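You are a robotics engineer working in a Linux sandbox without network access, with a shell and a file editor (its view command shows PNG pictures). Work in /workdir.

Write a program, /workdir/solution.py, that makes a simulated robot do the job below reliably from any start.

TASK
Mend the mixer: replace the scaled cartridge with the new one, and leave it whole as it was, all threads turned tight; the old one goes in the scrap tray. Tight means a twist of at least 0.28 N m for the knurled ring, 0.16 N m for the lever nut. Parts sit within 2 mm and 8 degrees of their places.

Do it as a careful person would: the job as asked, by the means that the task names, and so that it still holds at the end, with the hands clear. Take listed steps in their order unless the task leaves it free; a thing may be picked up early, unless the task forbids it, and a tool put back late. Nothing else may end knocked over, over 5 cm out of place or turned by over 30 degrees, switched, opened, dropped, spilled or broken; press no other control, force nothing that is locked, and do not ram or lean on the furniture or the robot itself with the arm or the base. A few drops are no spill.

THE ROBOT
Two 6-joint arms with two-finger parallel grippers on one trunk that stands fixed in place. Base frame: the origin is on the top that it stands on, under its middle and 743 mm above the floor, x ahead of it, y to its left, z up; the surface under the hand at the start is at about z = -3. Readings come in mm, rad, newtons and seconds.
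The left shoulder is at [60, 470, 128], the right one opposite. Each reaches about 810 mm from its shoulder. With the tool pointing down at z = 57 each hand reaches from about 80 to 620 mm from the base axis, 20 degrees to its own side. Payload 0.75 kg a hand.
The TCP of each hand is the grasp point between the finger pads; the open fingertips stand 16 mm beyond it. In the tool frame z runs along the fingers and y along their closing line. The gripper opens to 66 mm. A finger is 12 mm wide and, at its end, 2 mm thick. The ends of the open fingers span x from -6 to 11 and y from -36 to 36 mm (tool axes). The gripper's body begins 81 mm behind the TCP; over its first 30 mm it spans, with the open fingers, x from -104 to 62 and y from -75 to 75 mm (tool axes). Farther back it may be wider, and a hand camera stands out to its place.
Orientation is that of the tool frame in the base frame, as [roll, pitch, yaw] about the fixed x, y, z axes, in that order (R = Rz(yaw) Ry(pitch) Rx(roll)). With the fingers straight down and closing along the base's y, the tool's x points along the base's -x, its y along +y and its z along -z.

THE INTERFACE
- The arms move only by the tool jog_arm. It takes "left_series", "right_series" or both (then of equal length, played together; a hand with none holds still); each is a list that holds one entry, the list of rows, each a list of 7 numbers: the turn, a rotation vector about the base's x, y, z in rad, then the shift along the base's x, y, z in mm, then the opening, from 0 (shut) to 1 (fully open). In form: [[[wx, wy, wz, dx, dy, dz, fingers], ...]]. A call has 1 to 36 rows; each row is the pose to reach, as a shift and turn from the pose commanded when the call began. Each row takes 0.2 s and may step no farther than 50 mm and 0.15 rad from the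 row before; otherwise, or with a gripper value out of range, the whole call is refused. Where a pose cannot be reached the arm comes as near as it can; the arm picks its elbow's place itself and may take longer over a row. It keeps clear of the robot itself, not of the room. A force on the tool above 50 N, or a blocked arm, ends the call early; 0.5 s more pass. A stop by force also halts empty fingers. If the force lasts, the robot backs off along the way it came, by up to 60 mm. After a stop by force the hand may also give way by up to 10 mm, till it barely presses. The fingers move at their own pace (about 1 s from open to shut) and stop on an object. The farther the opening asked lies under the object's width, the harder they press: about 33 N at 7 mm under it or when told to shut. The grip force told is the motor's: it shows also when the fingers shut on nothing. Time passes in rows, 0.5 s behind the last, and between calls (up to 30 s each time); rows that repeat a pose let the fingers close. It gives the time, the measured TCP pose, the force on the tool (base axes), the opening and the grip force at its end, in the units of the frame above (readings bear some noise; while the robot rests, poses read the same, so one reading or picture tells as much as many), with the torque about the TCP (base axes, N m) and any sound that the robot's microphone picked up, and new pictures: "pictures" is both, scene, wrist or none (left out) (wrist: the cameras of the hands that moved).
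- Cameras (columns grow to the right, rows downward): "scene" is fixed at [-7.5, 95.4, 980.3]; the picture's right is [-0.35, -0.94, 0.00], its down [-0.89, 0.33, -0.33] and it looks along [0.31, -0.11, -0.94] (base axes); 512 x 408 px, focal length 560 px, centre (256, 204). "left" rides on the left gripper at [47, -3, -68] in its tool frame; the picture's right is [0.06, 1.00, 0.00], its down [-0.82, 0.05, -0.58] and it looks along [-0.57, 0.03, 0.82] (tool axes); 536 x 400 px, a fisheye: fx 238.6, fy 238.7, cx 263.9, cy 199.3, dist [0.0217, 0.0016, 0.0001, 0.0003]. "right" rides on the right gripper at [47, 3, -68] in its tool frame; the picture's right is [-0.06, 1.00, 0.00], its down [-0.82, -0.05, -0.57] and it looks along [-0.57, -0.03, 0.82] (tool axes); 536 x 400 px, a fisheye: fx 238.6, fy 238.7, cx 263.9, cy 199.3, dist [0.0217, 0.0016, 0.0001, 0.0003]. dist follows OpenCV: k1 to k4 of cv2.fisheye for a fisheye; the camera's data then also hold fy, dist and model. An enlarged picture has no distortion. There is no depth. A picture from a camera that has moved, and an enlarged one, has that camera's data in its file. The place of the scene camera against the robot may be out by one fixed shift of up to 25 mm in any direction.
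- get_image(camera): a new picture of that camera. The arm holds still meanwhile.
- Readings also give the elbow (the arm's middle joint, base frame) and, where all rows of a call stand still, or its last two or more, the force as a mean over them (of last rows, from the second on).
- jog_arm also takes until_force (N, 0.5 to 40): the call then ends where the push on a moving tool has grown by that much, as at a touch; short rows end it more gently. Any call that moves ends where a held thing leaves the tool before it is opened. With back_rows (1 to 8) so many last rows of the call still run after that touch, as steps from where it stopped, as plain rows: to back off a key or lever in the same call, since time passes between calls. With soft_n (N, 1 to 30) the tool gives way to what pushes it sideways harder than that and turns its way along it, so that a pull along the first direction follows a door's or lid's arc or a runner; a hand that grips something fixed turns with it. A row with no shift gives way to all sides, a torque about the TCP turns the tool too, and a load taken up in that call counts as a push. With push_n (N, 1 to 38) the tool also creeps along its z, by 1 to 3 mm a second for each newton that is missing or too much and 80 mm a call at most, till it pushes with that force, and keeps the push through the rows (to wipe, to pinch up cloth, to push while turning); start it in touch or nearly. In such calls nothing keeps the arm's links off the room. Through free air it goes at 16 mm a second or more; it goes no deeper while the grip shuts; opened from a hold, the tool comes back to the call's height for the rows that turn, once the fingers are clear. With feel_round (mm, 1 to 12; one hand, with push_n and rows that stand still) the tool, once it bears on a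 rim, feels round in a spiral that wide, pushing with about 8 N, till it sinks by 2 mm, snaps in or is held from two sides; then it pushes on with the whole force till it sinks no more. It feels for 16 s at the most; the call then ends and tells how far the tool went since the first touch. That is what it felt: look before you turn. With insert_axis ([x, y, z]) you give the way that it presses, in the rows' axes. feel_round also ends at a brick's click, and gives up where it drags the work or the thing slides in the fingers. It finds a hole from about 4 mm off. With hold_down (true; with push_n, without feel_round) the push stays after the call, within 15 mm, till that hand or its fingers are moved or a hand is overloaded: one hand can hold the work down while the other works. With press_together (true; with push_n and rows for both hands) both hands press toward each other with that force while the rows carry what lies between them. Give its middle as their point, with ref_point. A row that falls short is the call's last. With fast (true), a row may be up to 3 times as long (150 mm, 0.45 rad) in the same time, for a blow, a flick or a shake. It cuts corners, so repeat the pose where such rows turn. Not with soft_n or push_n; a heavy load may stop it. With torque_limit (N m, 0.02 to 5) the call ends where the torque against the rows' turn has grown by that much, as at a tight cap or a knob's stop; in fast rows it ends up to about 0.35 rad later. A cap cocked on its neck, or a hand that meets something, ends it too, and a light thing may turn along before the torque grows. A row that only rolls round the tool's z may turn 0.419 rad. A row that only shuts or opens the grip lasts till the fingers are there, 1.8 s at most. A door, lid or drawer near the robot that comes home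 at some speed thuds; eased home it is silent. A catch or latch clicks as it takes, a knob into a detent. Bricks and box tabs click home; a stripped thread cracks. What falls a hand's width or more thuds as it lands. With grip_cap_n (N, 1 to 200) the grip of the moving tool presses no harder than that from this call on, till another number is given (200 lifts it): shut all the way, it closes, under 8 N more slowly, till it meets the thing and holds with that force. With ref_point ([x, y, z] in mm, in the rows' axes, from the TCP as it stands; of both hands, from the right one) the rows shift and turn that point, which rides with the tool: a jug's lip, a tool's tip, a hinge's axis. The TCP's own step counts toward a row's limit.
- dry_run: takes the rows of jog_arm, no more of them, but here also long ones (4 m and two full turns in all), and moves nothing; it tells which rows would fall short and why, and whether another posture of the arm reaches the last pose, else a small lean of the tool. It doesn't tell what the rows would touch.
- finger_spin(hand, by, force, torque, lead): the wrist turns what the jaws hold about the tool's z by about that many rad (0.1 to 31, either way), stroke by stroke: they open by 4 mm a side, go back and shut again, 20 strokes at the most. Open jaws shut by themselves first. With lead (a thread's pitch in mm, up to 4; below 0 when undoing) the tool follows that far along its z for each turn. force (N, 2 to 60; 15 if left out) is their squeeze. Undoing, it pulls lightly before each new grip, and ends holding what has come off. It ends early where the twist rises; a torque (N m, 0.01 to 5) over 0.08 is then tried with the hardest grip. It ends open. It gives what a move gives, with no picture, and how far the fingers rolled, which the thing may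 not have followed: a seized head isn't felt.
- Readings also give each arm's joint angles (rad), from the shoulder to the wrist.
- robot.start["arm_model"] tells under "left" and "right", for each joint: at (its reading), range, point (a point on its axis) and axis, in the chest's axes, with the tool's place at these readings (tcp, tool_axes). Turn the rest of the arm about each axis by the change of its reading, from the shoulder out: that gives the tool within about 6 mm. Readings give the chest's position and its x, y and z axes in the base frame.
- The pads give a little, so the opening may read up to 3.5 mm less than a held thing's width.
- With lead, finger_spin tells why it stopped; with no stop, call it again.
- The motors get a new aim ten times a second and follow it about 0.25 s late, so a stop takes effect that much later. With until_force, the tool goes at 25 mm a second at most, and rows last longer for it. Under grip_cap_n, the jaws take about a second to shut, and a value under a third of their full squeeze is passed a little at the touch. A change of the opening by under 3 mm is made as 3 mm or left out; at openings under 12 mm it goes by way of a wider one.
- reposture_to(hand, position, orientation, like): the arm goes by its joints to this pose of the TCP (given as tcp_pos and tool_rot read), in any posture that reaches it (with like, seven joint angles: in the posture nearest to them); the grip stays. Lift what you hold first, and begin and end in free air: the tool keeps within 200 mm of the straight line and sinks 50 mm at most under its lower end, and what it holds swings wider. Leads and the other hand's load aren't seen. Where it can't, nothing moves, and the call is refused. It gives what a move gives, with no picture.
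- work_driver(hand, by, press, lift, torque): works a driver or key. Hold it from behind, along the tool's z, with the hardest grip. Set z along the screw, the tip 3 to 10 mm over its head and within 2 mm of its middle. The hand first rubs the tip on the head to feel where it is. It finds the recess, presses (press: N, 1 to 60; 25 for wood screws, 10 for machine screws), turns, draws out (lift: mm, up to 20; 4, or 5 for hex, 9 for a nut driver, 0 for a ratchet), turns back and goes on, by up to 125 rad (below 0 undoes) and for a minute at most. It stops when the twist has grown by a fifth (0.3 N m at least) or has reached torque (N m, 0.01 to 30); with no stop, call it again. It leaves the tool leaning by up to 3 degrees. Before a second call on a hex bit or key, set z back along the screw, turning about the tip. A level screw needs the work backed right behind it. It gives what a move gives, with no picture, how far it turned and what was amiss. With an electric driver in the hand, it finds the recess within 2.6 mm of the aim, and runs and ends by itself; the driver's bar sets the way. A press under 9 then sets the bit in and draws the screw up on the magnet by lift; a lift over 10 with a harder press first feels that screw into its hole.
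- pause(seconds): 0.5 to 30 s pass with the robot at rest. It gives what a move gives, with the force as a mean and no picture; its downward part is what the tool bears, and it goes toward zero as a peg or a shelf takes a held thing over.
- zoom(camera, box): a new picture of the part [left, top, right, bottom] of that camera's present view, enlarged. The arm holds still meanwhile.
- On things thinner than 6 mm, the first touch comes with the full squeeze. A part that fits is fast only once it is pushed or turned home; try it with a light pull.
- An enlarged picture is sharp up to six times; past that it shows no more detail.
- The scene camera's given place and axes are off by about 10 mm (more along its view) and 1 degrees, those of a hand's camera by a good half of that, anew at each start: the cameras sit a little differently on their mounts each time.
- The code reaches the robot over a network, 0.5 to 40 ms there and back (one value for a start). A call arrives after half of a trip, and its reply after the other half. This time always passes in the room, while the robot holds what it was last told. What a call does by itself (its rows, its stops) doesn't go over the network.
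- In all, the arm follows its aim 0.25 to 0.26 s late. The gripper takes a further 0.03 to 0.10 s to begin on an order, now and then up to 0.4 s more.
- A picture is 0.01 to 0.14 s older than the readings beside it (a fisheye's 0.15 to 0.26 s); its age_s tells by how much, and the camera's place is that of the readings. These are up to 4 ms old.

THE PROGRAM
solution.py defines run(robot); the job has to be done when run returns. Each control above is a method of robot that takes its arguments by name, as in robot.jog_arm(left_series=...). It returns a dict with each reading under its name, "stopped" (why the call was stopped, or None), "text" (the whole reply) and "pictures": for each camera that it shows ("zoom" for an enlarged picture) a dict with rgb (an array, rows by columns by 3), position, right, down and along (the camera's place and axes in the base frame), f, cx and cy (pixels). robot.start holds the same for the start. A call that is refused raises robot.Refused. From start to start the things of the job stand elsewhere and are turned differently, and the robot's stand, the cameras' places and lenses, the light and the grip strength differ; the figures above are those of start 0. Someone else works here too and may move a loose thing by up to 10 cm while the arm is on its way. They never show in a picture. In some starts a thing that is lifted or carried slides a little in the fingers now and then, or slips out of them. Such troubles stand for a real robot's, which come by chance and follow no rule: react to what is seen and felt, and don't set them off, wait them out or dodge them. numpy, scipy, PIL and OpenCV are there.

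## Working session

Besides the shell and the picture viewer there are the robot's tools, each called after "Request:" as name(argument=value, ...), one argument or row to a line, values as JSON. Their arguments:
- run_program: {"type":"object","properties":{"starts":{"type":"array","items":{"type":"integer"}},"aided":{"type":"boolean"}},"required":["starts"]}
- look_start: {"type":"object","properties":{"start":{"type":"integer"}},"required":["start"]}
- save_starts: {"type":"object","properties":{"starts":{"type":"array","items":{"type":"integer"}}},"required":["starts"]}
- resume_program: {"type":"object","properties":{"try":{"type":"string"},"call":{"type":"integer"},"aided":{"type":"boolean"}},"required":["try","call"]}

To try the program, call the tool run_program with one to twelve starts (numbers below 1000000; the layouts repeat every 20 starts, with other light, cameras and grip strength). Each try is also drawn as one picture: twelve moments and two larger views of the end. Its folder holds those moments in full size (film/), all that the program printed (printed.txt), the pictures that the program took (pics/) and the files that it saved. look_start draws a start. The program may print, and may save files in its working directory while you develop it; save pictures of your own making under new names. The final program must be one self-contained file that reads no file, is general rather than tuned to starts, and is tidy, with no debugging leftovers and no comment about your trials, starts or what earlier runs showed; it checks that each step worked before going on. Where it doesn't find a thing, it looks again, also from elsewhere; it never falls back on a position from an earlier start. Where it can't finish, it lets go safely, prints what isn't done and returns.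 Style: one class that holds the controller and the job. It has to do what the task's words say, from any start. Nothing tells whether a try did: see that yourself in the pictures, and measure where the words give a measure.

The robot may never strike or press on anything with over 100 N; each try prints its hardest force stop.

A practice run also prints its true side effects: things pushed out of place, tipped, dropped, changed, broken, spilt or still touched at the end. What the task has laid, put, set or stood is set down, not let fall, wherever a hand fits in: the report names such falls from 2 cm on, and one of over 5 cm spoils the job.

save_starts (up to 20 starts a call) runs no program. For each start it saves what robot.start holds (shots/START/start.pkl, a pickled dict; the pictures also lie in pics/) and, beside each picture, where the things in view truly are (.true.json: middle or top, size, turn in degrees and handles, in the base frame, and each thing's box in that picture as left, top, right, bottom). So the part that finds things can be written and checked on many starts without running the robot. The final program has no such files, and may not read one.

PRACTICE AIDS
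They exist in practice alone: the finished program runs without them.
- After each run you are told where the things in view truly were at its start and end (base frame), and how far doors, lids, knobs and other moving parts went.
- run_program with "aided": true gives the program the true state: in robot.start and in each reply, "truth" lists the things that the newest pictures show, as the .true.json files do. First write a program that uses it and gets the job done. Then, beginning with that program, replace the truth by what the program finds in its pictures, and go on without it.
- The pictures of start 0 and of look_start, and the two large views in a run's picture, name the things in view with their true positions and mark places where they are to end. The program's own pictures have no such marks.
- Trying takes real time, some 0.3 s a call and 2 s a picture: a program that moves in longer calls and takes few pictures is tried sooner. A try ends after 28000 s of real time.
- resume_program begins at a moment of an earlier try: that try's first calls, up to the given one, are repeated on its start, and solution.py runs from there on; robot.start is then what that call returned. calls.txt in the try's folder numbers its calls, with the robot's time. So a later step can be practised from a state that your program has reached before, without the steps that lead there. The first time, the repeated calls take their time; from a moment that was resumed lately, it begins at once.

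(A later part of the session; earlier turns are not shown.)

```bash
cd /workdir && sed -n 1,330p src/d_job.py
```

```text
    # ------------------------------------------------------------ the table and what stands on it

    def lookouts(self, hand):
        """Poses from which a hand's camera sees all of the table that it reaches."""
        side = -1 if hand == "left" else 1
        return [pointing_down(self.shoulder(hand) + turn(Z * side * angle) @ X * reach + Z * 275, side * angle)
                for reach, angle in ((440, 1.25), (440, 0.65), (440, 0.05), (230, 1.05), (230, 0.2))]

    def survey(self):
        """Calibrate both arms, and find the mixer, the new cartridge, the tray and the bare table."""
        self.go_home("right")
        for hand in HANDS:
            self.calibrate_camera(hand)
        self.find_mixer()
        pics, spare = [], None
        for hand in HANDS:
            self.calibrate_arm(hand)
            for m in self.lookouts(hand):
                self.move(hand, m)
                pics.append(self.wide(hand))
                if spare is None:
                    spare = self.scan(hand, NEW, pics[-1])
            self.go_home(hand)
        self.places = {name: self.seat(name) for name in PARTS if name != NEW}
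        self.places[NEW], self.tray = spare, spot_tray(pics)
        if self.places[NEW] is None or self.tray is None:
            raise Unfinished("the new cartridge or the scrap tray was not found")
        self.bare = np.any([cv2.morphologyEx(is_bare(top_view(pic, TABLE)).astype(np.uint8), cv2.MORPH_OPEN, np.ones((4, 4)))
                            for pic in pics], 0)
        self.map_clutter()

    def map_clutter(self):
        """Whatever else hides the table is taken to rise steeply from its border."""
        known = self.bare | (level_distance(TABLE, 0) < 80)
        for m, half in ((self.mixer, PLATE), (self.mixer @ pose(at=-74 * X), [50, 13]), (self.tray, TRAY)):
            known |= (abs(apply(inverse(m), TABLE)[..., :2]) < np.add(half[:2], 25)).all(-1)
        for m in self.places.values():
            known |= level_distance(TABLE, m[:3, 3]) < 35
        depth = cv2.distanceTransform((~known).astype(np.uint8), cv2.DIST_L2, 5)[::2, ::2] * CELL
        self.clutter = (TABLE[::2, ::2] + Z * np.minimum(1.6 * depth, 270)[..., None])[depth > CELL]

    def obstacles(self, but=None):
        return np.vstack([self.clutter, POST_HULL, apply(self.mixer, MIXER_HULL), apply(self.tray, rectangle(TRAY, TRAY[2]))]
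                         + [apply(m, hull(PARTS[name])) for name, m in self.places.items() if name != but])

    def seat(self, name):
        return raised(self.mixer, PARTS[name]["seat"])

    def ground(self, hand, at):
        """The point of the table, the plate or the tray's floor that lies under this one."""
        height = self.floor[hand]
        for m, half, above in ((self.mixer, PLATE, PLATE[2]), (self.tray, TRAY, TRAY_FLOOR)):
            if m is not None and (abs(apply(inverse(m), at)[:2]) < half[:2]).all():
                height += above
        return np.r_[at[:2], height]

    def look_for(self, hand, name, around, span):
        """The pose of a part that stands within so many mm of a point, or None."""
        around = self.ground(hand, around)
        box = [around + shift + hull(PARTS[name]) @ turn(Z * k * np.pi / 2) for shift in grid(span, span) for k in range(4)]
        return find_standing(self.close_up(hand, np.vstack(box)), name, around, span)

    def scan(self, hand, name, pic):
        """Look closely at whatever in a wide picture may be this part; gives its pose, or None."""
        done = [m[:3, 3] for other, m in self.places.items() if other != name] + [self.mixer[:3, 3]]
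        for m in candidates(pic, name, pic["tool"][:3, 3] * [1, 1, 0] + Z * self.floor[hand], 180):
            if level_distance(done, m[:3, 3]).min() > 20:
                done.append(m[:3, 3])
                if (found := self.look_for(hand, name, m[:3, 3], 30)) is not None:
                    return found

    # ------------------------------------------------------------ getting about

    def carried(self, hand):
        """The outline of the held part's foot, in the tool's axes."""
        if hand in self.held:
            name, m = self.held[hand]
            return apply(m, hull(PARTS[name]) * [1, 1, 0])

    def go_home(self, hand):
        home = pointing_down(self.shoulder(hand) + HOME)
        if self.clutter is None:
            self.move(hand, home)
        else:
            self.travel(hand, home)

    def travel(self, hand, goal):
        """Go up, across and down to a pose, over all that stands on the table."""
        start, obstacles = self.tool(hand), self.obstacles()
        ends = [np.r_[m[:3, 3] * [1, 1, 0], self.unwound(hand, m)] for m in (start, goal)]
        height = max(start[2, 3], goal[2, 3])
        for *at, yaw in np.linspace(*ends, 16):
            needed = overlap(obstacles[obstacles[:, 2] < 280], pointing_down(at, yaw), self.gap(hand), 16, self.carried(hand))
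            height = max(height, min(needed, 250))
        for m, speed in ((start, 20), (goal, 28)):
            over = raised(m, min(height, self.ceiling(hand, m[:3, 3])) - m[2, 3])
            if abs(difference(over, self.tool(hand)) / [4, 4, 4, 0.04, 0.04, 0.04]).max() > 1:
                self.move(hand, over, speed)
                self.check_held(hand)
        if self.tool(hand)[2, 3] > goal[2, 3] + 4:
            self.move(hand, goal, 20)
            self.check_held(hand)

    def descend(self, hand, goal, within=0.6):
        """From straight above, go down to a pose in free air."""
        if self.tool(hand)[2, 3] > goal[2, 3] + 4:
            self.settle(hand, raised(goal, self.tool(hand)[2, 3] - goal[2, 3]), 1.2, 4)
            self.move(hand, goal, 8)
        self.settle(hand, goal, within, 1.2)

    def press(self, hand, goal, force=6.0, wiggle=0.0):
        """Creep down to a pose, or till the tool stands still under this force; gives how far it is short."""
        load, stalls = 0.0, 0
        for k in range(60):
            before = self.tool(hand)[2, 3] - goal[2, 3]
            if before < 0 or stalls > 1:
                break
            self.move(hand, raised(goal, before - 2.5) @ upright((0, 0, 0), wiggle * (-1) ** k), load=load)
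            progress = before + goal[2, 3] - self.tool(hand)[2, 3]
            stalls = stalls + 1 if load >= force and progress < 0.4 else 0
            load = np.clip(load + (2.5 - progress) * (1.3 + force / 40), 0, force)
        return self.tool(hand)[2, 3] - goal[2, 3]

    def relax(self, hand):
        self.move(hand, self.tool(hand), load=0)

    def rise(self, hand, height):
        self.move(hand, raised(self.tool(hand), height), 10, load=0)

    # ------------------------------------------------------------ holding and carrying

    def grasp_pose(self, name, m, yaw, lean=0.0):
        """The tool's pose for gripping a part that stands at m."""
        tips = pointing_down(m[:3, 3] + Z * PARTS[name]["grip"], yaw)
        return tips @ pose(turn(Y * lean), -5 * Z) @ pose(at=(5 - TIP) * Z)

    def grip(self, hand, name, m):
        """Shut the fingers on a part at pose m; tells whether they hold it."""
        self.fingers(hand, 0)
        if abs(self.gap(hand) - PARTS[name]["width"]) > 3:
            self.fingers(hand, PARTS[name]["width"] + SPARE_GAP)
            return False
        held = inverse(self.tool(hand)) @ m
        held[1, 3] = 0
        self.held[hand] = name, held
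        self.places.pop(name, None)
        return True

    def release(self, hand):
        """Let go of the held part where it rests; fingers that have no room to open are drawn up first."""
        name, held = self.held.pop(hand)
        self.relax(hand)
        m = self.tool(hand) @ held
        self.places[name] = upright(m[:3, 3], heading(m))
        self.fingers(hand, PARTS[name]["width"] + SPARE_GAP)
        if self.gap(hand) < PARTS[name]["width"] + SPARE_GAP / 2:
            self.fingers(hand, max(self.gap(hand) - 1, PARTS[name]["width"] + 2.5))
            self.rise(hand, 8)
            self.fingers(hand, PARTS[name]["width"] + SPARE_GAP)

    def check_held(self, hand):
        if hand in self.held and self.gap(hand) < PARTS[self.held[hand][0]]["width"] - 8:
            name, held = self.held.pop(hand)
            self.places[name] = upright((self.tool(hand) @ held)[:3, 3])
            raise Dropped(f"the {name} slipped out of the fingers")

    def look_at_held(self, hand):
        """See whether the part has slid in the fingers; tells whether it still sits well enough to be fitted."""
        self.check_held(hand)
        name, held = self.held[hand]
        shape = PARTS[name]
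        box = np.vstack([circle(radius + 12, height, 8)[0] for radius, *heights in shape["solids"] for height in heights])
        seen, score = find_held(self.close_up(hand, apply(self.tool(hand) @ held, np.vstack([box, hull(shape) * 1.15]))), name, held)
        middle = Z * shape["rims"][1][1]
        sight, slide = unit(apply(held, middle) - self.mount[hand][:3, 3]), apply(seen, middle) - apply(held, middle)
        change = np.array([slide @ sight, slide @ np.cross(Y, sight), seen[0, 2] - held[0, 2]])
        if score > 0.45 and (abs(change) > [4, 1.6, 0.055]).any():
            self.held[hand], held = (name, seen), seen
        return abs(held[0, 2]) < 0.09 and abs(held[0, 3]) < 3.5 and abs(held[2, 3] - TIP - shape["grip"]) < 4

    def best_grasp(self, hand, name, m):
        """The pose for gripping a part on the table that leaves the hand the most room."""
        middle, obstacles = self.outward(hand, m[:3, 3]), self.obstacles(but=name)
        turns = sorted(np.arange(-2.5, 2.6, 0.25), key=abs)
        if name == "lever":
            turns = [t for t in wrap(heading(m) - middle + np.array([np.pi, 0])) if abs(t) < 2.8]
        for margin, lean in ((20, 0), (12, 0), (7, 0), (7, 0.3), (7, -0.3), (3, 0), (3, 0.3), (3, -0.3), (0, 0)):
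            for t in turns:
                grasp = self.grasp_pose(name, m, middle + t, lean)
                if overlap(obstacles, grasp, PARTS[name]["width"] + SPARE_GAP, margin) < 0:
                    return middle + t, lean
        raise Unfinished(f"there is no room to grip the {name}")

    def search(self, hand, name):
        """Find a part that is not where it was left: round that place first, then all over the table."""
        self.fingers(hand, OPENING)
        at = self.places[name][:3, 3]
        yaw = self.outward(hand, at)
        near = self.shoulder(hand) + turn(Z * yaw) @ X * np.clip(self.reach(hand, at), 200, 470)
        near = pointing_down([max(near[0], 170), near[1], 260], yaw)
        other = HANDS[hand == "left"]
        for eye, poses in ((hand, [near] + self.lookouts(hand)), (other, self.lookouts(other))):
            for m in poses:
                self.travel(eye, m)
                if (found := self.scan(eye, name, self.wide(eye))) is not None:
                    self.places[name] = found
                    if eye == other:
                        self.go_home(other)
                    return
            self.go_home(eye)
        raise Unfinished(f"the {name} was not found")

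    def pick(self, hand, name):
        """Take a part up from the table; tells whether that worked. If it has been moved, it is searched for."""
        shape, m = PARTS[name], self.places[name]
        m = upright(self.ground(hand, m[:3, 3]), heading(m))
        yaw, lean = self.best_grasp(hand, name, m)
        above = clearance(name)
        self.fingers(hand, shape["width"] + SPARE_GAP)
        self.travel(hand, raised(self.grasp_pose(name, m, yaw, lean), above))
        for limit in (12, 4):
            seen = self.look_for(hand, name, m[:3, 3], 15)
            if seen is None or level_distance(seen[:3, 3], m[:3, 3]) > limit or (
                    name == "lever" and abs(wrap(heading(seen) - heading(m))) > 0.15):
                self.rise(hand, above if limit == 4 else 0)
                if seen is None:
                    self.search(hand, name)
                else:
                    self.places[name] = seen
                return False
            self.places[name] = m = seen
            self.descend(hand, self.grasp_pose(name, m, yaw, lean))
        if not self.grip(hand, name, m):
            self.rise(hand, above)
            return False
        obstacles = self.obstacles()
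        nearest = min(obstacles[obstacles[:, 2] > 40], key=lambda p: level_distance(p, m[:3, 3]))
        aside = max(shape["solids"][0][0] + 12 - level_distance(nearest, m[:3, 3]), 0)
        self.rise(hand, 12)
        self.move(hand, pose(at=unit((m[:3, 3] - nearest) * [1, 1, 0]) * aside) @ self.tool(hand))
        return True

    def spots(self, hand, purpose):
        """Points at which a part may be set down, the best first."""
        cells = TABLE[::3, ::3].reshape(-1, 3)
        reach = self.reach(hand, cells)
        if purpose == "tray":
            fit = (abs(apply(inverse(self.tray), cells)[:, :2]) < TRAY[:2] - 32).all(1) & (reach < FAR)
            cost = level_distance(cells, self.tray[:3, 3]) + 2 * np.maximum(reach - 480, 0)
        else:
            space = cv2.distanceTransform(self.bare.astype(np.uint8), cv2.DIST_L2, 5)[::3, ::3].ravel() * CELL
            if purpose == "between":
                cost = reach = np.maximum(*(self.reach(h, cells) for h in HANDS))
            else:
                cost = level_distance(cells, self.mixer[:3, 3]) + np.maximum(abs(reach - 340) - 70, 0)
            fit = (space > 28) & (reach > 210) & (reach < FAR)
        return [self.ground(hand, at) for at in cells[fit][np.argsort(cost[fit])]]

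    def plan_spot(self, hand, purpose):
        """The tool's pose for setting the held part down: in the tray, between the arms or aside. Or None."""
        (name, held), obstacles, spots = self.held[hand], self.obstacles(), self.spots(hand, purpose)
        shape, own = PARTS[name], heading(pose(DOWN) @ held)
        for margin in (28, 18, 9) if purpose == "aside" else (18, 9):
            for at in spots:
                if level_distance(obstacles, at).min() < shape["solids"][0][0] + margin + 15 * (purpose == "aside"):
                    continue
                for t in (0, 0.5, -0.5, 1, -1, 1.5, -1.5, 2, -2):
                    m = upright(at, self.outward(hand, at) + t + own) @ inverse(held)
                    if overlap(obstacles, m, shape["width"] + SPARE_GAP, margin, self.carried(hand)) < 0:
                        return m

    def spot_is_as_known(self, hand, purpose, at):
        """Look whether the tray is still there, or the table still bare; what has changed is noted."""
        pic = self.wide(hand)
        if purpose == "tray":
            known, seen = self.tray, spot_tray([pic])
            self.tray = known if seen is None else seen
            return level_distance(self.tray[:3, 3], known[:3, 3]) < 9 and abs(wrap(heading(self.tray) - heading(known), np.pi)) < 0.15
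        colours = top_view(pic, TABLE)
        taken = (level_distance(TABLE, at) < 32) & ~np.isnan(colours[..., 0]) & ~is_bare(colours)
        if taken.sum() > 12:
            self.bare &= ~taken
            self.map_clutter()
        return taken.sum() <= 12

    def set_down(self, hand, *purposes):
        """Stand the held part at a free spot, for the first of these purposes that has one; gives that purpose."""
        name = self.held[hand][0]
        for _ in range(5):
            purpose, m = next(((p, m) for p in purposes if (m := self.plan_spot(hand, p)) is not None), (None, None))
            if m is None:
                break
            place = m @ self.held[hand][1]
            self.travel(hand, raised(m, 140 if purpose == "tray" else 100))
            if not self.spot_is_as_known(hand, purpose, place[:3, 3]):
                continue
            self.move(hand, raised(m, 30), 16)
            self.look_at_held(hand)
            m = place @ inverse(self.held[hand][1])
            self.move(hand, raised(m, 9), 8)
            self.check_held(hand)
            short = self.press(hand, raised(m, -12), force=3)
            self.floor[hand] += 0.5 * np.clip(short - 12, -3, 3)
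            self.release(hand)
            self.rise(hand, clearance(name))
            if purpose != "tray" and self.look_for(hand, name, self.places[name][:3, 3], 15) is None:
                self.search(hand, name)
            return purpose
        raise Unfinished(f"there is no free spot for the {name}")

    def fetch(self, name):
        """Get a part from the table into the left hand; the right hand brings it nearer if need be."""
        for _ in range(8):
            at = self.places[name][:3, 3]
            if self.reach("left", at) < FAR + 10:
                self.go_home("right")
                if self.pick("left", name):
                    return
            else:
                self.go_home("left")
                if self.pick("right", name):
                    self.set_down("right", "between")
        raise Unfinished(f"the {name} could not be picked up")

    # ------------------------------------------------------------ work on the mixer

    def on_axis(self, height, yaw=None):
        """The left tool's pose with its fingertips on the mixer's axis, at this height above the table."""
        return pointing_down(self.mixer[:3, 3] + Z * (height + TIP), heading(self.mixer) if yaw is None else yaw)
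```

```bash
cd /workdir && sed -n 330,640p src/d_job.py
```

```text
    def tip_height(self):
        return self.tool("left")[2, 3] - TIP - self.mixer[2, 3]

    def feel_foot(self, name, force=3.0):
        """The height of the foot of the mixer's topmost part, felt by resting the fingertips on it."""
        gap, ledge = PARTS[name]["ledge"]
        top = PARTS[name]["seat"] + ledge
        if level_distance(self.tool("left")[:3, 3], self.mixer[:3, 3]) > 6:
            self.travel("left", self.on_axis(180))
        start = max(self.places[name][2, 3] - self.mixer[2, 3] + ledge, top) + 8
        self.move("left", self.on_axis(max(self.tip_height(), start + 6), heading(self.tool("left"))), 10, load=0)
        self.move("left", self.on_axis(self.tip_height()))
        self.fingers("left", gap)
        self.descend("left", self.on_axis(start), 1.0)
        self.press("left", self.on_axis(top - 8), force)
        foot = self.tip_height() - ledge
        self.relax("left")
        self.rise("left", 8)
        return foot

    def grip_on_mixer(self, name, foot, yaw=None):
        """Grip the mixer's topmost part, whose foot is at this height."""
        goal = self.on_axis(max(foot + PARTS[name]["grip"], 111), yaw)
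        self.fingers("left", PARTS[name]["width"] + SPARE_GAP)
        self.roll("left", self.unwound("left", goal) - self.unwound("left", self.tool("left")))
        self.descend("left", goal, 0.7)
        if not self.grip("left", name, raised(self.mixer, foot)):
            raise Unfinished(f"the {name} could not be gripped on the mixer")

    def unscrew(self, name, foot):
        """Undo a threaded part stroke by stroke, till a light pull lifts it."""
        lead = PARTS[name]["thread"][0] * STROKE / (2 * np.pi)
        start = self.outward("left", self.mixer[:3, 3]) - STROKE / 2
        for stroke in range(12):
            self.grip_on_mixer(name, min(foot + stroke * lead, PARTS[name]["seat"] + 4), start)
            gripped = self.tip_height()
            self.rise("left", 1.5)
            self.roll("left", STROKE, lead)
            self.rise("left", 6)
            if self.tip_height() > gripped + 4.5 and self.gap("left") > PARTS[name]["width"] - 3:
                return
            self.release("left")
        raise Unfinished(f"the {name} does not come off its thread")

    def draw_out(self, name, foot):
        """Pull a cartridge out of its bore, twisting it where it sticks."""
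        self.grip_on_mixer(name, foot)
        pull, twist, offset = 0.0, 0.0, self.tip_height() - foot
        for k in range(80):
            before = self.tip_height()
            if before - offset > 110:
                return
            self.move("left", self.on_axis(before + 3, heading(self.mixer) + twist), load=-pull)
            self.check_held("left")
            progress = self.tip_height() - before
            if pull >= 18 and progress < 1.5:
                twist = (-1) ** k * (0.3 if before - offset > CARTRIDGE["seat"] + 4 else 0.08)
            pull = np.clip(pull + 1.5 * (3 - progress), 0, 18)
        raise Unfinished(f"the {name} is stuck")

    def take_off(self, name, foot):
        """Take the mixer's topmost part off, and hold it above the mixer."""
        if "thread" in PARTS[name]:
            self.unscrew(name, foot)
        elif PARTS[name] is CARTRIDGE:
            self.draw_out(name, foot)
        else:
            self.grip_on_mixer(name, foot, heading(self.mixer) + np.pi * (name == "lever"))
        clear = PARTS[name]["entry"][0] + PARTS[name]["grip"] - 3
        self.move("left", self.on_axis(clear, heading(self.tool("left"))), 8, load=0)
        self.check_held("left")

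    def lower_onto(self, name):
        """Lower the held part onto the mixer, feeling round if it catches; gives its foot's height if it went in."""
        shape, held = PARTS[name], self.held["left"][1]
        middle, own = self.outward("left", self.mixer[:3, 3]), heading(pose(DOWN) @ held)
        if "thread" in shape:
            yaw = middle + STROKE / 2 + own
        else:
            yaw = middle + own + wrap(heading(self.mixer) - own - middle, 2 * np.pi if name == "lever" else np.pi)
        clear, mouth, caught = shape["entry"]
        lowest = shape["seat"] + (1 if name == NEW else -6)

        def tool_for(foot, shift=(0, 0), twist=0.0):
            return upright(self.mixer[:3, 3] + [*shift, foot], yaw + twist) @ inverse(self.held["left"][1])
        self.travel("left", tool_for(clear))
        if not self.look_at_held("left"):
            return None
        for k in range(9):
            shift = (turn(Z * 2.4 * k) @ X * 0.9 * np.sqrt(k))[:2]
            twist = 0.05 * (0, 1, -1)[k % 3] * (name == "lever")
            if k == 0:
                self.descend("left", tool_for(mouth + 6), 0.5)
            else:
                self.rise("left", 4)
                self.settle("left", tool_for((self.tool("left") @ held)[2, 3] - self.mixer[2, 3], shift, twist), 0.5, 1.5)
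            self.check_held("left")
            goal = tool_for(lowest, shift, twist)
            foot = lowest + self.press("left", goal, 6)
            if name == NEW and lowest + 4 < foot < mouth - 1:
                foot = lowest + self.press("left", goal, 16)
            if foot < caught:
                return foot
        self.rise("left", clear - foot)

    def twist(self):
        return self.now["left_torque"][2]

    def screw_on(self, name, foot):
        """Turn the held part down its thread, stroke by stroke, and tighten it; tells whether it got tight."""
        pitch, turns, needed, aim, step = PARTS[name]["thread"]
        start, turned, running = self.outward("left", self.mixer[:3, 3]) + STROKE / 2, 0.0, []
        if abs(self.held["left"][1][0, 3]) > 1.5 or foot > PARTS[name]["seat"] + 6.5:
            self.release("left")
            self.grip_on_mixer(name, self.feel_foot(name), start)
        for _ in range(12):
            self.move("left", self.on_axis(self.tip_height() - 1.5, start), load=3)
            left = STROKE
            while left > 0:
                angle = min(0.4 if turned < 2 * np.pi * turns else step, left + 0.01)
                self.roll("left", -angle, -angle * pitch / (2 * np.pi))
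                left, turned = left - angle, turned + angle
                running.append(self.twist())
                drag = min(np.median(running), 0.12)
                if self.twist() > drag + 0.14:
                    reached = self.tighten(drag + aim) - drag
                    if reached > 0.14:
                        self.release("left")
                        return reached > needed + 0.03
            self.release("left")
            self.grip_on_mixer(name, PARTS[name]["seat"] + max(4 - turned * pitch / (2 * np.pi), 1), start)
        self.release("left")
        return False

    def tighten(self, twist):
        """Turn on in small steps till this twist is felt twice running or the pads slip; gives the twist reached."""
        felt = [self.twist()]
        for _ in range(16):
            self.roll("left", -0.03 if felt[-1] < twist else -0.005)
            felt.append(self.twist())
            if min(felt[-2:]) > twist or max(felt[-2:]) < 0.1 or level_distance(self.tool("left")[:3, 3], self.mixer[:3, 3]) > 3.5:
                break
        return max(np.minimum(felt[1:], felt[:-1]))

    def push_home(self):
        """Press the new cartridge down, and turn it to and fro if it rides on its key; gives its foot's height."""
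        foot = self.feel_foot(NEW, 30)
        for wiggle in (0.1, 0.25, 0.5):
            if foot < self.tops[OLD] + 0.9:
                break
            self.grip_on_mixer(NEW, foot + 2)
            self.press("left", self.on_axis(self.tip_height() - foot + self.tops[OLD] + 0.7), 18, wiggle)
            self.release("left")
            foot = self.feel_foot(NEW, 30)
        return foot

    def recover(self, name):
        """Find a part that has slipped out of a hand; gives its foot's height if it sits on the mixer, else None."""
        at = self.places[name][:3, 3]
        hand = min(HANDS, key=lambda h: level_distance(self.tool(h)[:3, 3], at))
        self.fingers(hand, PARTS[name]["width"] + SPARE_GAP)
        if hand == "left" and level_distance(at, self.mixer[:3, 3]) < 12:
            self.rise(hand, max(172 - self.tip_height(), 0))
            foot = self.feel_foot(name)
            if foot > PARTS[name]["seat"] - 4.5:
                return foot
        self.search(hand, name)

    # ------------------------------------------------------------ the steps of the job

    def remove(self, name):
        """Take a part off the mixer and put it aside; the old cartridge stays in the hand."""
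        foot = self.tops[name] = self.feel_foot(name)
        for _ in range(6):
            try:
                self.take_off(name, foot)
                if name != OLD:
                    self.set_down("left", "aside")
                return
            except Dropped:
                if (foot := self.recover(name)) is None:
                    return
        raise Unfinished(f"the fingers keep slipping off the {name}")

    def scrap(self):
        """Take the old cartridge to the tray, by way of the table and the right hand if it is out of reach."""
        hand = "left"
        for _ in range(8):
            if hand not in self.held and self.reach(hand, self.places[OLD][:3, 3]) > FAR + 10:
                self.go_home(hand)
                hand = HANDS[hand == "left"]
            try:
                if hand in self.held or self.pick(hand, OLD):
                    in_tray = self.set_down(hand, "tray", "between") == "tray" and tray_is_filled(self.wide(hand), self.tray)
                    self.go_home(hand)
                    if in_tray:
                        return
                    hand = HANDS[hand == "left"]
            except Dropped:
                if (foot := self.recover(OLD)) is not None:
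                    self.take_off(OLD, foot)
        raise Unfinished("the old cartridge could not be brought to the tray")

    def fit(self, name):
        """Put a part on the mixer, and feel that it sits as low as it should."""
        foot, highest = None, self.tops[OLD if name == NEW else name] + (0.7 if name == "dome" else 1.2)
        for attempt in range(8):
            try:
                if foot is not None:
                    self.take_off(name, foot)
                else:
                    self.fetch(name)
                foot, tight = None, True
                if (entered := self.lower_onto(name)) is None:
                    self.set_down("left", "aside")
                    continue
                if "thread" in PARTS[name]:
                    tight = self.screw_on(name, entered)
                else:
                    self.release("left")
                if name == NEW:
                    foot = self.push_home()
                else:
                    foot = self.feel_foot(name, min(30 + 5 * attempt, 40) if name == "dome" else 3)
                if foot < highest - 6:
                    raise Dropped(f"the {name} is not on the mixer")
                if tight and foot < highest:
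                    self.places[name] = self.seat(name)
                    return
            except Dropped:
                foot = self.recover(name)
        raise Unfinished(f"the {name} could not be fitted")

    def lever_skew(self):
        """By how many degrees the lever is seen to be out of line with the spout."""
        self.fingers("left", OPENING)
        self.travel("left", self.on_axis(215))
        pic = self.close_up("left", apply(self.seat("lever"), hull(PARTS["lever"])), 16)
        lever = refine_part(pic, PARTS["lever"], best_turn(pic, PARTS["lever"], self.seat("lever")), on_table)[0]
        return np.degrees(abs(wrap(heading(lever) - heading(self.mixer))))

    def straighten(self):
        """If the nut has taken the lever along, pinch its handle back into line and try the nut's twist again."""
        needed, aim = PARTS["nut"]["thread"][2:4]
        astride = self.mixer @ pointing_down(HANDLE + Z * TIP)
        for allowed in (2, 3, 7):
            if self.lever_skew() < allowed:
                return
            self.travel("left", raised(astride, 35))
            self.descend("left", astride)
            self.fingers("left", HANDLE_WIDTH)
            self.fingers("left", HANDLE_WIDTH + SPARE_GAP)
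            self.travel("left", self.on_axis(180))
            self.grip_on_mixer("nut", PARTS["nut"]["seat"])
            self.roll("left", -0.06)
            reached = self.tighten(aim)
            self.release("left")
            if reached < needed + 0.05:
                raise Unfinished("the nut does not stay tight")
        raise Unfinished("the lever sits askew")

    def steps(self):
        return ([("look over the table", self.survey)]
                + [(f"take off the {name}", partial(self.remove, name)) for name in ("nut", "lever", "dome", "ring", OLD)]
                + [("put the old cartridge in the tray", self.scrap)]
                + [(f"fit the {name}", partial(self.fit, name)) for name in (NEW, "ring", "dome", "lever", "nut")]
                + [("leave the lever in line with the spout", self.straighten)])

    def withdraw(self, hand):
        """Leave what the hand holds on the mixer or on the table, and take the hand out of the way."""
        if hand in self.held:
            at = self.tool(hand)[:3, 3]
            if level_distance(at, self.mixer[:3, 3]) < 8 and self.tip_height() < 160:
                self.release(hand)
            else:
                self.set_down(hand, "aside")
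        self.go_home(hand)

    def run(self):
        steps = self.steps()
        try:
            while steps:
                steps[0][1]()
                steps.pop(0)
            print("The mixer is whole again, with the new cartridge; the old one is in the scrap tray.")
        except (Unfinished, self.robot.Refused) as trouble:
            print(f"Stopped: {trouble}. Not done: {'; '.join(what for what, _ in steps)}.")
        for hand in sorted(HANDS, key=lambda hand: hand in self.held):
            try:
                self.withdraw(hand)
            except (Unfinished, self.robot.Refused) as trouble:
                print(f"The {hand} hand is not clear: {trouble}.")


def run(robot):
    MixerRepair(robot).run()
```

```bash
cd /workdir && cat dev/drive.py dev/driver.py dev/tum.py dev/t_tum.py dev/exp_tumble.py dev/summ.py dev/ed.py; ls runs | tail -40; diff dev/src_041/b_wparts.py src/b_wparts.py | head -150
```

```text
"""Runs the job's steps with logging, pictures and checkpoints."""
from harness import *
import harness
def brief(v):
    if isinstance(v,np.ndarray): return f"{v[:3,3].round(1)}@{np.degrees(heading(v)):.0f}" if v.shape==(4,4) else str(v.round(1))
    if isinstance(v,(tuple,list)): return '('+', '.join(brief(a) for a in v)+')'
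    if isinstance(v,(float,np.floating)): return f'{v:.2f}'
    return str(v)
DEPTH=[0];PICS=[];TW=[]
def flush():
    if TW: log(' '*DEPTH[0]+'  rolls',' '.join(TW));TW.clear()
def traced(name,enter=False):
    f=getattr(MixerRepair,name)
    def g(self,*a,**k):
        flush()
        if enter: log(' '*DEPTH[0]+f'> {name}',*map(brief,a))
        DEPTH[0]+=1
        try: r=f(self,*a,**k)
        finally: DEPTH[0]-=1
        flush();h=a[0] if a and isinstance(a[0],str) and a[0] in HANDS else 'left';ex=''
        if name in('press','grip','release','tighten'): ex=rel(self,h)
        if name in('look_at_held','grip') and h in self.held: m=self.held[h][1];ex+=f' held {m[:3,3].round(1)} pitch {np.degrees(m[0,2]):.1f}'
        log(' '*DEPTH[0]+f'[{self.robot.n}] {name}',*map(brief,a),'->',brief(r),ex);return r
    return g
class Dev(MixerRepair):
    def with_pose(s,hand,pic):
        p=MixerRepair.with_pose(s,hand,pic);PICS.append(dict(n=s.robot.n,hand=hand,pic=p,mixer=s.mixer,truth=copy.deepcopy(s.robot.truth)));return p
    def roll(s,hand,angle,*a,**k):
        r=MixerRepair.roll(s,hand,angle,*a,**k)
        if hand in s.held: TW.append(('*' if abs(angle)>.3 else '')+f"{round(100*s.twist())}")
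        return r
    def move(s,hand,goal,speed=28.,load=None,**k):
        r=MixerRepair.move(s,hand,goal,speed,load,**k)
        if s.mixer is not None: print(s.robot.n,hand,load if load is None else round(load),rel(s,hand),file=MOVES,flush=True)
        return r
MOVES=open('moves.txt','w')
for n in 'look_for press grip release look_at_held best_grasp plan_spot spot_is_as_known feel_foot tighten'.split(): setattr(Dev,n,traced(n))
for n in 'search pick set_down unscrew draw_out lower_onto screw_on push_home recover'.split(): setattr(Dev,n,traced(n,True))
_fh=mixer.find_held
def fh(pic,name,held):
    m,sc=_fh(pic,name,held);log(' '*DEPTH[0]+f' seen {m[:3,3].round(1)} pitch {np.degrees(m[0,2]):.1f} dyaw {np.degrees(difference(m,held)[5]):.1f} score {sc:.2f}');return m,sc
mixer.find_held=fh
_rp=mixer.refine_part
def rp(pic,shape,m,slack):
    m,sc=_rp(pic,shape,m,slack)
    if slack is mixer.on_table: log(' '*DEPTH[0]+f' cand {brief(m)} {sc:.2f}')
    return m,sc
mixer.refine_part=rp
_rec=Dev.recover
def tell(job):
    job.robot.get_image(camera='scene')
    for n,t in job.robot.truth.items():
        if n not in('leaflet',): log('   TRUTH',tr(job,n))
def rec(s,name):
    tell(s);checkpoint(s,f'drop{s.robot.n}');return _rec(s,name)
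Dev.recover=rec
_st=MixerRepair.settle
def st(s,hand,*a,**k):
    n=s.robot.n;r=_st(s,hand,*a,**k)
    if s.robot.n-n>6: log(' '*DEPTH[0]+f'[{s.robot.n}] settle took',s.robot.n-n,r,rel(s,hand),'sag',(s.extra_sag[hand]*1000).round(1),'play',(s.extra_play[hand]*1000).round(1))
    return r
Dev.settle=st
def drive(robot,cp=None,last=99,cls=Dev):
    t0=time.time()
    job=restore(robot,cp,cls) if cp else cls(Spy(robot))
    try:
        for k,(what,step) in enumerate(job.steps()):
            if k<job.__dict__.get('done',0) or k>last: continue
            log('#',k,what);step();job.done=k+1;checkpoint(job,str(k))
            if k==0:
                log('mixer',brief(job.mixer),'new',brief(job.places[NEW]),'tray',brief(job.tray),'offs',*[np.degrees(job.offset[h]).round(1) for h in HANDS],job.drift['right'].round(1))
        job.withdraw('left');job.withdraw('right')
        print('done in',round(time.time()-t0))
    except Exception as e:
        log(traceback.format_exc());print('FAILED',what,repr(e));tell(job);checkpoint(job,'fail')
    finally:
        flush();pickle.dump(PICS,open('pics.pkl','wb'));pickle.dump(job.robot.hist,open('hist.pkl','wb'));log('real',round(time.time()-t0))
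    return job
def profile(job,name,foot,top=0.55,seq=((1,16),(-1,40),(1,16))):
    job.grip_on_mixer(name,foot,job.outward('left',job.mixer[:3,3]))
    for sign,n in seq:
        out=[]
        for k in range(n):
            MixerRepair.roll(job,'left',sign*0.04);out.append(f"{np.degrees(heading(job.tool('left'))):.0f}:{round(100*job.twist())}")
            if job.twist()>top: break
        print(name,sign,' '.join(out))
import sys; sys.path.insert(0,'/workdir/dev')
from drive import *
def run(robot): drive(robot)
import sys,pickle,glob,os,time
sys.path.insert(0,'/workdir/dev')
from mixer import *
import mixer
np.set_printoptions(precision=2,suppress=True,linewidth=200)
TN={'nut':'lever nut','lever':'mixer lever','dome':'dome cover','ring':'knurled ring',OLD:'scaled cartridge',NEW:'new cartridge'}
def data():
    D=[]
    for f in sorted(glob.glob('/workdir/runs/041_*/tumble.pkl')):
        for e in pickle.load(open(f,'rb')):
            e['run']=f.split('/')[-2][-3:];e['t']=t=e['truth'].get(TN[e['name']])
            if t and e['kind']!='held':
                e['c']=np.array(t['centre'])+e['shift'];e['tilt']=t['tilt'];e['i']=len(D);D.append(e)
    return D
def clear(): os.system('mkdir -p /tmp/v; rm -f /tmp/v/*')
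from tum import *
from multiprocessing import Pool
D=data();H={'nut':15,'dome':21,'ring':18}
def centre(name,m):
    return apply(m,[-32,0,11] if name=='lever' else Z*H.get(name,87)/2)
def draw(pic,name,m,f):
    im=np.ascontiguousarray(pic['rgb'][...,::-1])
    if m is not None:
        for p in project(pic,apply(inverse(pic['pose'])@m,part_edges(pic,PARTS[name],m)[0])): cv2.circle(im,(int(p[0]*8),int(p[1]*8)),10,(0,0,255),-1,cv2.LINE_AA,3)
    cv2.imwrite(f'/tmp/v/{f}.png',im)
def one(e):
    name,pic=e['name'],e['pic'];c=e['c'].copy();t=time.time()
    span=15 if e['kind']=='near' else 30
    if name=='lever' or 'cart' in name: span=45
    m,sc=find_resting(pic,name,np.r_[c[:2],e['floor']],span);draw(pic,name,m,e['i'])
    err=np.nan if m is None else level_distance(centre(name,m),c);tl=np.nan if m is None else np.degrees(np.arccos(np.clip(m[2,2],-1,1)))
    return e['i'],name,e['kind'],e['tilt'],tl,sc,err,time.time()-t
if __name__=='__main__':
    cv2.setNumThreads(1);clear();R=Pool(2).map(one,[e for e in D if e['kind']!='wide' and (len(sys.argv)<2 or any(a in e['name'] for a in sys.argv[1:]))],1)
    for name in TN:
        for r in [r for r in R if r[1]==name]:
            if r[2]=='far': print(f"\n{name[:5]} {r[3]:3} #{r[0]}",end=': ')
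            print(f"{r[4]:.0f}/{r[5]:.2f}/{r[6]:.0f}",end='  ')
    print('\nmax time',max(r[7] for r in R))
import sys; sys.path.insert(0,'/workdir/dev')
from drive import *
TN={'nut':'lever nut','lever':'mixer lever','dome':'dome cover','ring':'knurled ring',OLD:'scaled cartridge',NEW:'new cartridge'}
def run(robot):
    job=drive(robot,last=0);rng=np.random.default_rng(int(abs(job.mixer[0,3])*1000));h='left';data=[]
    def snap(name,kind,pic): data.append(dict(name=name,kind=kind,pic=pic,truth=copy.deepcopy(job.robot.truth),floor=job.floor[h],mixer=job.mixer,shift=shift))
    job.robot.get_image(camera='scene');shift=job.mixer[:3,3]-truth_mixer(job)[:3,3]
    try:
      for k,name in enumerate(('nut','lever','dome','ring',OLD,NEW)):
        if name==NEW:
            job.fetch(NEW)
        else:
            job.tops[name]=job.feel_foot(name);job.take_off(name,job.tops[name])
        b=(-0.75,-0.3,0.1,-0.5,-0.1,-0.9)[k];at=job.shoulder(h)+turn(Z*b)@X*(270,250,280,330,320,250)[k]
        lean=-0.8 if k>3 else -rng.uniform(1.7,2.25)
        m=pointing_down(at+Z*240,b+np.pi/2);job.travel(h,m)
        job.move(h,m@pose(turn(Y*lean)));log('leaned',lean,job.joints(h),difference(m@pose(turn(Y*lean)),job.tool(h)))
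        snap(name,'held',job.wide(h))
        if k>3: job.move(h,raised(m,-140)@pose(turn(Y*lean)))
        job.held.pop(h);job.fingers(h,OPENING);job.move(h,m@pose(turn(Y*lean)));job.move(h,m);job.robot.pause(seconds=8)
        job.robot.truth.pop(TN[name],None);job.robot.get_image(camera='scene');job.travel(h,pointing_down(at+Z*260,b));job.wide(h)
        t=job.robot.truth.get(TN[name]);print(name,round(lean,2),at[:2].round(),t and (t['centre'],t['tilt']))
        job.places[name]=upright(at)
        if not t: continue
        c=np.array(t['centre'])+shift
        if not(190<job.reach(h,c)<500) or c[2]<-20 or c[0]<40: continue
        job.places[name]=upright(c*[1,1,0])
        near=c*[1,1,0]+np.r_[rng.uniform(-70,70,2),260];near[0]=np.clip(near[0],170,380)
        job.travel(h,pointing_down(near,job.outward(h,near)));snap(name,'wide',job.wide(h))
        R={'nut':14,'ring':22,'dome':26,'lever':60}.get(name,45)
        def box(span): return c+np.vstack([grid(span+R,span+R)+Z*z for z in(-10,15)])
        snap(name,'far',job.close_up(h,box(30)))
        for z,t in((65,0),(55,1.6),(50,-1.6)):
            g=pointing_down(c*[1,1,0]+Z*(z+TIP),job.outward(h,c)+t)
            if overlap(job.obstacles(but=name),g,66,10)<0:
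                job.travel(h,g);snap(name,'near',job.close_up(h,box(15)))
      job.go_home(h);job.done=6;tell(job);checkpoint(job,'tumbled')
    except Exception as e:
        log(traceback.format_exc());print('FAILED',repr(e))
    pickle.dump(data,open('tumble.pkl','wb'));pickle.dump(job.robot.hist,open('hist.pkl','wb'))
import sys,re,glob
for d in sorted(glob.glob(f'/workdir/runs/{sys.argv[1]}*')):
    L=open(d+'/log.txt').read().split('\n');print('==',d.split('/')[-1])
    ff={};odd=[];tw=[];heard=[];seen=[];sc=[];cands=[]
    for i,l in enumerate(L):
        if m:=re.search(r'feel_foot (\w+).* -> ([\d.]+)',l): ff.setdefault('cart' if m[1] in('old','new') else m[1],[]).append(round(float(m[2]),1))
        if m:=re.search(r'tighten ([\d.]+) -> ([\d.-]+)',l): tw.append(m[2]+'('+L[i-1].replace('rolls','').strip()+')')
        if m:=re.search(r'\[(\d+)\].*heard: (.*)',l): heard.append(m[1]+':'+m[2])
        if m:=re.search(r' cand .* ([\d.-]+)$',l): cands.append(float(m[1]))
        if 'look_for' in l:
            if 'None' not in l and cands: sc.append(max(cands))
            else: odd.append(l.strip()[:110]+str(cands))
            cands=[]
        if 'look_at_held' in l and ('False' in l or L[i-1].split(']')[0].split('[')[-1] in l): odd.append(l.strip()[:40]+L[i-1].strip())
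        elif re.search(r'-> False|> search|stopped: [^N]|Error|Unfinished|Dropped|short|settle took',l): odd.append(l.strip()[:230])
    print(' feet',ff);print(' twist',*tw,'heard',*heard,'min score',min(sc,default=0))
    for o in odd[:14]: print('   !',o)
def sub(f,a,b):
    f='/workdir/src/'+f;s=open(f).read();assert s.count(a)==1,(f,a,s.count(a));open(f,'w').write(s.replace(a,b))
037_start215
037_start216
037_start217
038_start209
039_start300
039_start301
039_start302
039_start304
039_start305
039_start308
039_start310
039_start313
039_start315
039_start316
039_start318
039_start319
040_start302
040_start305
040_start308
040_start313
040_start403
040_start406
040_start407
040_start409
040_start411
040_start412
040_start414
040_start417
041_start412
041_start500
041_start502
041_start503
041_start504
041_start506
041_start509
041_start511
041_start513
041_start515
041_start518
041_start519
16,17c16,17
< #   rims: radius, height, rounding, side (1 outer, -1 hole), face (1 top, -1 underside)
< #   lines: straight edges, which tell how it is turned; solids: radius, from height, to height
---
> #   rims: radius, height, rounding, side (1 outer, -1 hole), face (1 top, -1 underside); below: those seen only from below
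> #   lines: straight edges, which tell how it is turned; solids: radius, from height, to height, the widest first
20a21
> #   tilts: by how many degrees it may be tipped over when it has fallen
23a25
>     "below": [(17.3, 0, 0.5, 1, -1)],
26,27c28,29
<     "solids": [(17.5, 0, 30), (12.8, 30, 52), (5.3, 52, 70), (3.5, 70, 85)],
<     "seat": 70.5, "grip": 40.5, "width": 24.9, "ledge": (17, 52.7), "entry": (124, 108, 100)}
---
>     "solids": [(17.5, 0, 30), (12.8, 30, 52), (5.3, 52, 70), (3, 70, 85)],
>     "seat": 70.5, "grip": 40.5, "width": 24.9, "ledge": (17, 52.7), "entry": (124, 108, 100), "tilts": (14, 80, 90, 100)}
29,42c31,49
<     "nut": {"rims": [(7.4, 15.1, 0, 1, 1), (11.8, 14.8, 2.5, 1, 1), (11.8, 0.3, 0.5, 1, -1)],
<             "lines": mirrored([]), "solids": [(12, 0, 15)],
<             "seat": 146.7, "grip": 4.3, "width": 22.8, "ledge": (13, 15), "entry": (172, 157, 153.2),
<             "thread": (1.0, 3.7, 0.16, 0.29, 0.1)},
<     "lever": {"rims": [(3.35, 17, 0.3, -1, 1), (23.6, 13.5, 0.5, 1, 1)], "solids": [(24, 0, 17)],
<               "lines": mirrored([[-30, 9.4, 12.3], [-84, 9, 20.8], [-88, 1, 21.4], [-88, 7, 21.4]], [1, -1, 1]),
<               "seat": 129.7, "grip": 4.5, "width": 47.4, "ledge": (20, 17), "entry": (172, 157, 135)},
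<     "dome": {"rims": [(12.2, 20.6, 0.5, -1, 1), (23.8, 20.4, 10, 1, 1), (23.7, 0.3, 0.5, 1, -1)],
<              "lines": mirrored([]), "solids": [(24, 0, 21)],
<              "seat": 108.4, "grip": 3.8, "width": 47.0, "ledge": (25, 20.6), "entry": (172, 121, 114)},
<     "ring": {"rims": [(13.4, 18, 0.5, -1, 1), (20.25, 18.2, 0.5, 1, 1), (20, 8, 0.5, 1, -1)],
<              "lines": mirrored([]), "solids": [(20.5, 0, 18)],
<              "seat": 100.6, "grip": 10.8, "width": 40.0, "ledge": (31, 18), "entry": (172, 121, 114),
<              "thread": (1.5, 2.75, 0.28, 0.46, 0.06)},
---
>     "nut": {
>         "rims": [(7.4, 15.1, 0, 1, 1), (11.8, 14.8, 2.5, 1, 1), (11.8, 0.3, 0.5, 1, -1)], "below": [(3.5, 0, 0.3, -1, -1)],
>         "lines": mirrored([]), "solids": [(12, 0, 15)],
>         "seat": 146.7, "grip": 4.3, "width": 22.8, "ledge": (13, 15), "entry": (172, 157, 153.2), "tilts": (30, 90, 150, 180),
>         "thread": (1.0, 3.7, 0.16, 0.29, 0.1)},
>     "lever": {
>         "rims": [(3.35, 17, 0.3, -1, 1), (23.6, 13.5, 0.5, 1, 1)], "below": [(23.6, 0, 0.5, 1, -1)],
>         "lines": mirrored([[-30, 9.4, 12.3], [-84, 9, 20.8], [-88, 1, 21.4], [-88, 7, 21.4]], [1, -1, 1]),
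>         "solids": [(24, 0, 17)],
>         "seat": 129.7, "grip": 4.5, "width": 47.4, "ledge": (20, 17), "entry": (172, 157, 135), "tilts": (12, 168, 180)},
>     "dome": {
>         "rims": [(12.2, 20.6, 0.5, -1, 1), (23.8, 20.4, 10, 1, 1), (23.7, 0.3, 0.5, 1, -1)],
>         "below": [(22, 0, 0, -1, -1), (12.2, 19.5, 0, -1, -1)], "lines": mirrored([]), "solids": [(24, 0, 21)],
>         "seat": 108.4, "grip": 3.8, "width": 47.0, "ledge": (25, 20.6), "entry": (172, 121, 114), "tilts": (14, 166, 180)},
>     "ring": {
>         "rims": [(13.4, 18, 0.5, -1, 1), (20.25, 18.2, 0.5, 1, 1), (20, 8, 0.5, 1, -1)],
>         "below": [(16.5, 0, 0.5, 1, -1), (13.4, 0, 0.5, -1, -1)], "lines": mirrored([]), "solids": [(20.3, 8, 18), (16.5, 0, 8)],
>         "seat": 100.6, "grip": 10.8, "width": 40.0, "ledge": (31, 18), "entry": (172, 121, 114), "tilts": (17, 65, 90, 163, 180),
>         "thread": (1.5, 2.75, 0.28, 0.46, 0.06)},
47c54
< def rim_edges(shape, eye):
---
> def rim_edges(rims, eye):
49c56
<     for radius, height, rounding, side, face in shape["rims"]:
---
>     for radius, height, rounding, side, face in rims:
52c59
<         skyline, crease = sideways * upward < 0, (sideways > 0) & (upward > 0)
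---
>         skyline, crease = (sideways * upward < 0) & ((side > 0) | (upward > 0)), (sideways > 0) & (upward > 0)
59c66
< def line_edges(shape):
---
> def line_edges(lines, spacing=4.0):
61,62c68,69
<     for start, end in shape["lines"]:
<         points = np.linspace(start, end, 3 + int(np.linalg.norm(end - start) / 4))
---
>     for start, end in lines:
>         points = np.linspace(start, end, 3 + int(np.linalg.norm(end - start) / spacing))
67a75,81
> def flanks(solids, eye):
>     """The lines along which a part's round sides are seen against what lies behind them."""
>     sides = [(turn(Z * (bearing(eye) + sign * np.arccos(radius / np.hypot(*eye[:2])))) @ X * radius, low, high)
>              for radius, low, high in solids for sign in (-1, 1)]
>     return [(side + Z * (low + 2), side + Z * (high - 2)) for side, low, high in sides]
> 
> 
69,70c83,86
<     """Points round the top of a part, in its own axes."""
<     return np.vstack([circle(radius, top, 16)[0] for radius, _, top in shape["solids"]] + [line_edges(shape)[0]])
---
>     """Points all round a part, in its own axes."""
>     return np.vstack([circle(radius, height, 16)[0] for radius, *heights in shape["solids"] for height in heights]
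>                      + [line_edges(shape["lines"])[0]])
> 
71a88,90
> def middle(name, m):
>     """The middle of the widest portion of a part at pose m."""
>     return apply(m, Z * np.mean(PARTS[name]["solids"][0][1:]))
73,75d91
< def clearance(name):
<     """How far above their grip on a standing part the fingers pass well over it."""
<     return hull(PARTS[name])[:, 2].max() - PARTS[name]["grip"] + 18
76a93,101
> def tumbled(name, slant=True):
>     """The poses in which a fallen part may rest above the origin, with or without those that need something to lean on."""
>     shape, poses = PARTS[name], []
>     for tilt in shape["tilts"]:
>         count = 1 if tilt == 180 else 8 if abs(tilt - 90) > 45 else 48 if shape is CARTRIDGE else 24
>         for k in range(count if slant or tilt % 90 == 0 else 0):
>             m = pose(turn(Z * 2 * np.pi * k / count) @ turn(Y * np.radians(tilt)))
>             poses.append(pose(m[:3, :3], -np.r_[middle(name, m)[:2], apply(m, hull(shape)[:32])[:, 2].min()]))
>     return poses
78c103,104
< def part_edges(pic, shape, m, rims=True, lines=True):
---
> 
> def part_edges(pic, shape, m, lines=True):
81,82c107,114
<     edges = np.concatenate([rim_edges(shape, eye)] * rims + [line_edges(shape)] * lines, 1)
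<     x, y, z = np.moveaxis(edges[0] + unit(eye - edges[0]) * np.arange(2, 100, 2)[:, None, None], -1, 0)
---
>     elevation = unit(eye)[2]
>     edges = [rim_edges(shape["rims"] + shape["below"] * int(elevation < 0.6), eye)]
>     if abs(elevation) < 0.7:
>         edges.append(line_edges(flanks(shape["solids"], eye), 2.5))
>     if lines and abs(elevation) > 0.6:
>         edges.append(line_edges(shape["lines"]))
>     edges = np.concatenate(edges, 1)
>     x, y, z = np.moveaxis(edges[0] + unit(eye - edges[0]) * np.arange(0, 100, 2)[:, None, None], -1, 0)
84,85c116,118
<     for radius, low, high in shape["solids"][1:]:
<         seen &= ~((np.hypot(x, y) < radius) & (z > low) & (z < high)).any(0)
---
>     for radius, low, high in shape["solids"]:
>         depth = np.min([radius - np.hypot(x, y), z - low, high - z], 0)
>         seen &= (depth[1:] < 0).all(0) | (depth[0] > -0.6) & (len(shape["solids"]) == 1)
114c147
<     return max(trials, key=lambda t: edge_scores(pic, field, t, line_edges(shape), grid(0.6, 0.6)).max())
---
>     return max(trials, key=lambda t: edge_scores(pic, field, t, line_edges(shape["lines"]), grid(0.6, 0.6)).max())
140a174,177
> def fallen(m, x):
>     return raised(changed(nudge(m, x * [2, 2, 3, 0, 0, 0]), np.r_[x[3:5], np.zeros(4)]), 4 * np.tanh(x[5] / 20))
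> 
> 
144,145c181,182
<     inner, outer = (blueness(top_view(pic, apply(m, circle(*c)[0])))
<                     for c in ((shape["solids"][0][0] - 7, shape["rims"][1][1]), (45, 0)))
---
>     inner = apply(m, circle(shape["solids"][0][0] - 7, shape["rims"][1][1] if m[2, 2] > 0.9 else 15)[0])
>     inner, outer = (blueness(top_view(pic, points)) for points in (inner, m[:3, 3] + circle(45, 0)[0]))
152,153c189,190
< def candidates(pic, name, around, span):
<     """Poses within so many mm of a point at which a part may be standing, the likeliest first."""
---
```

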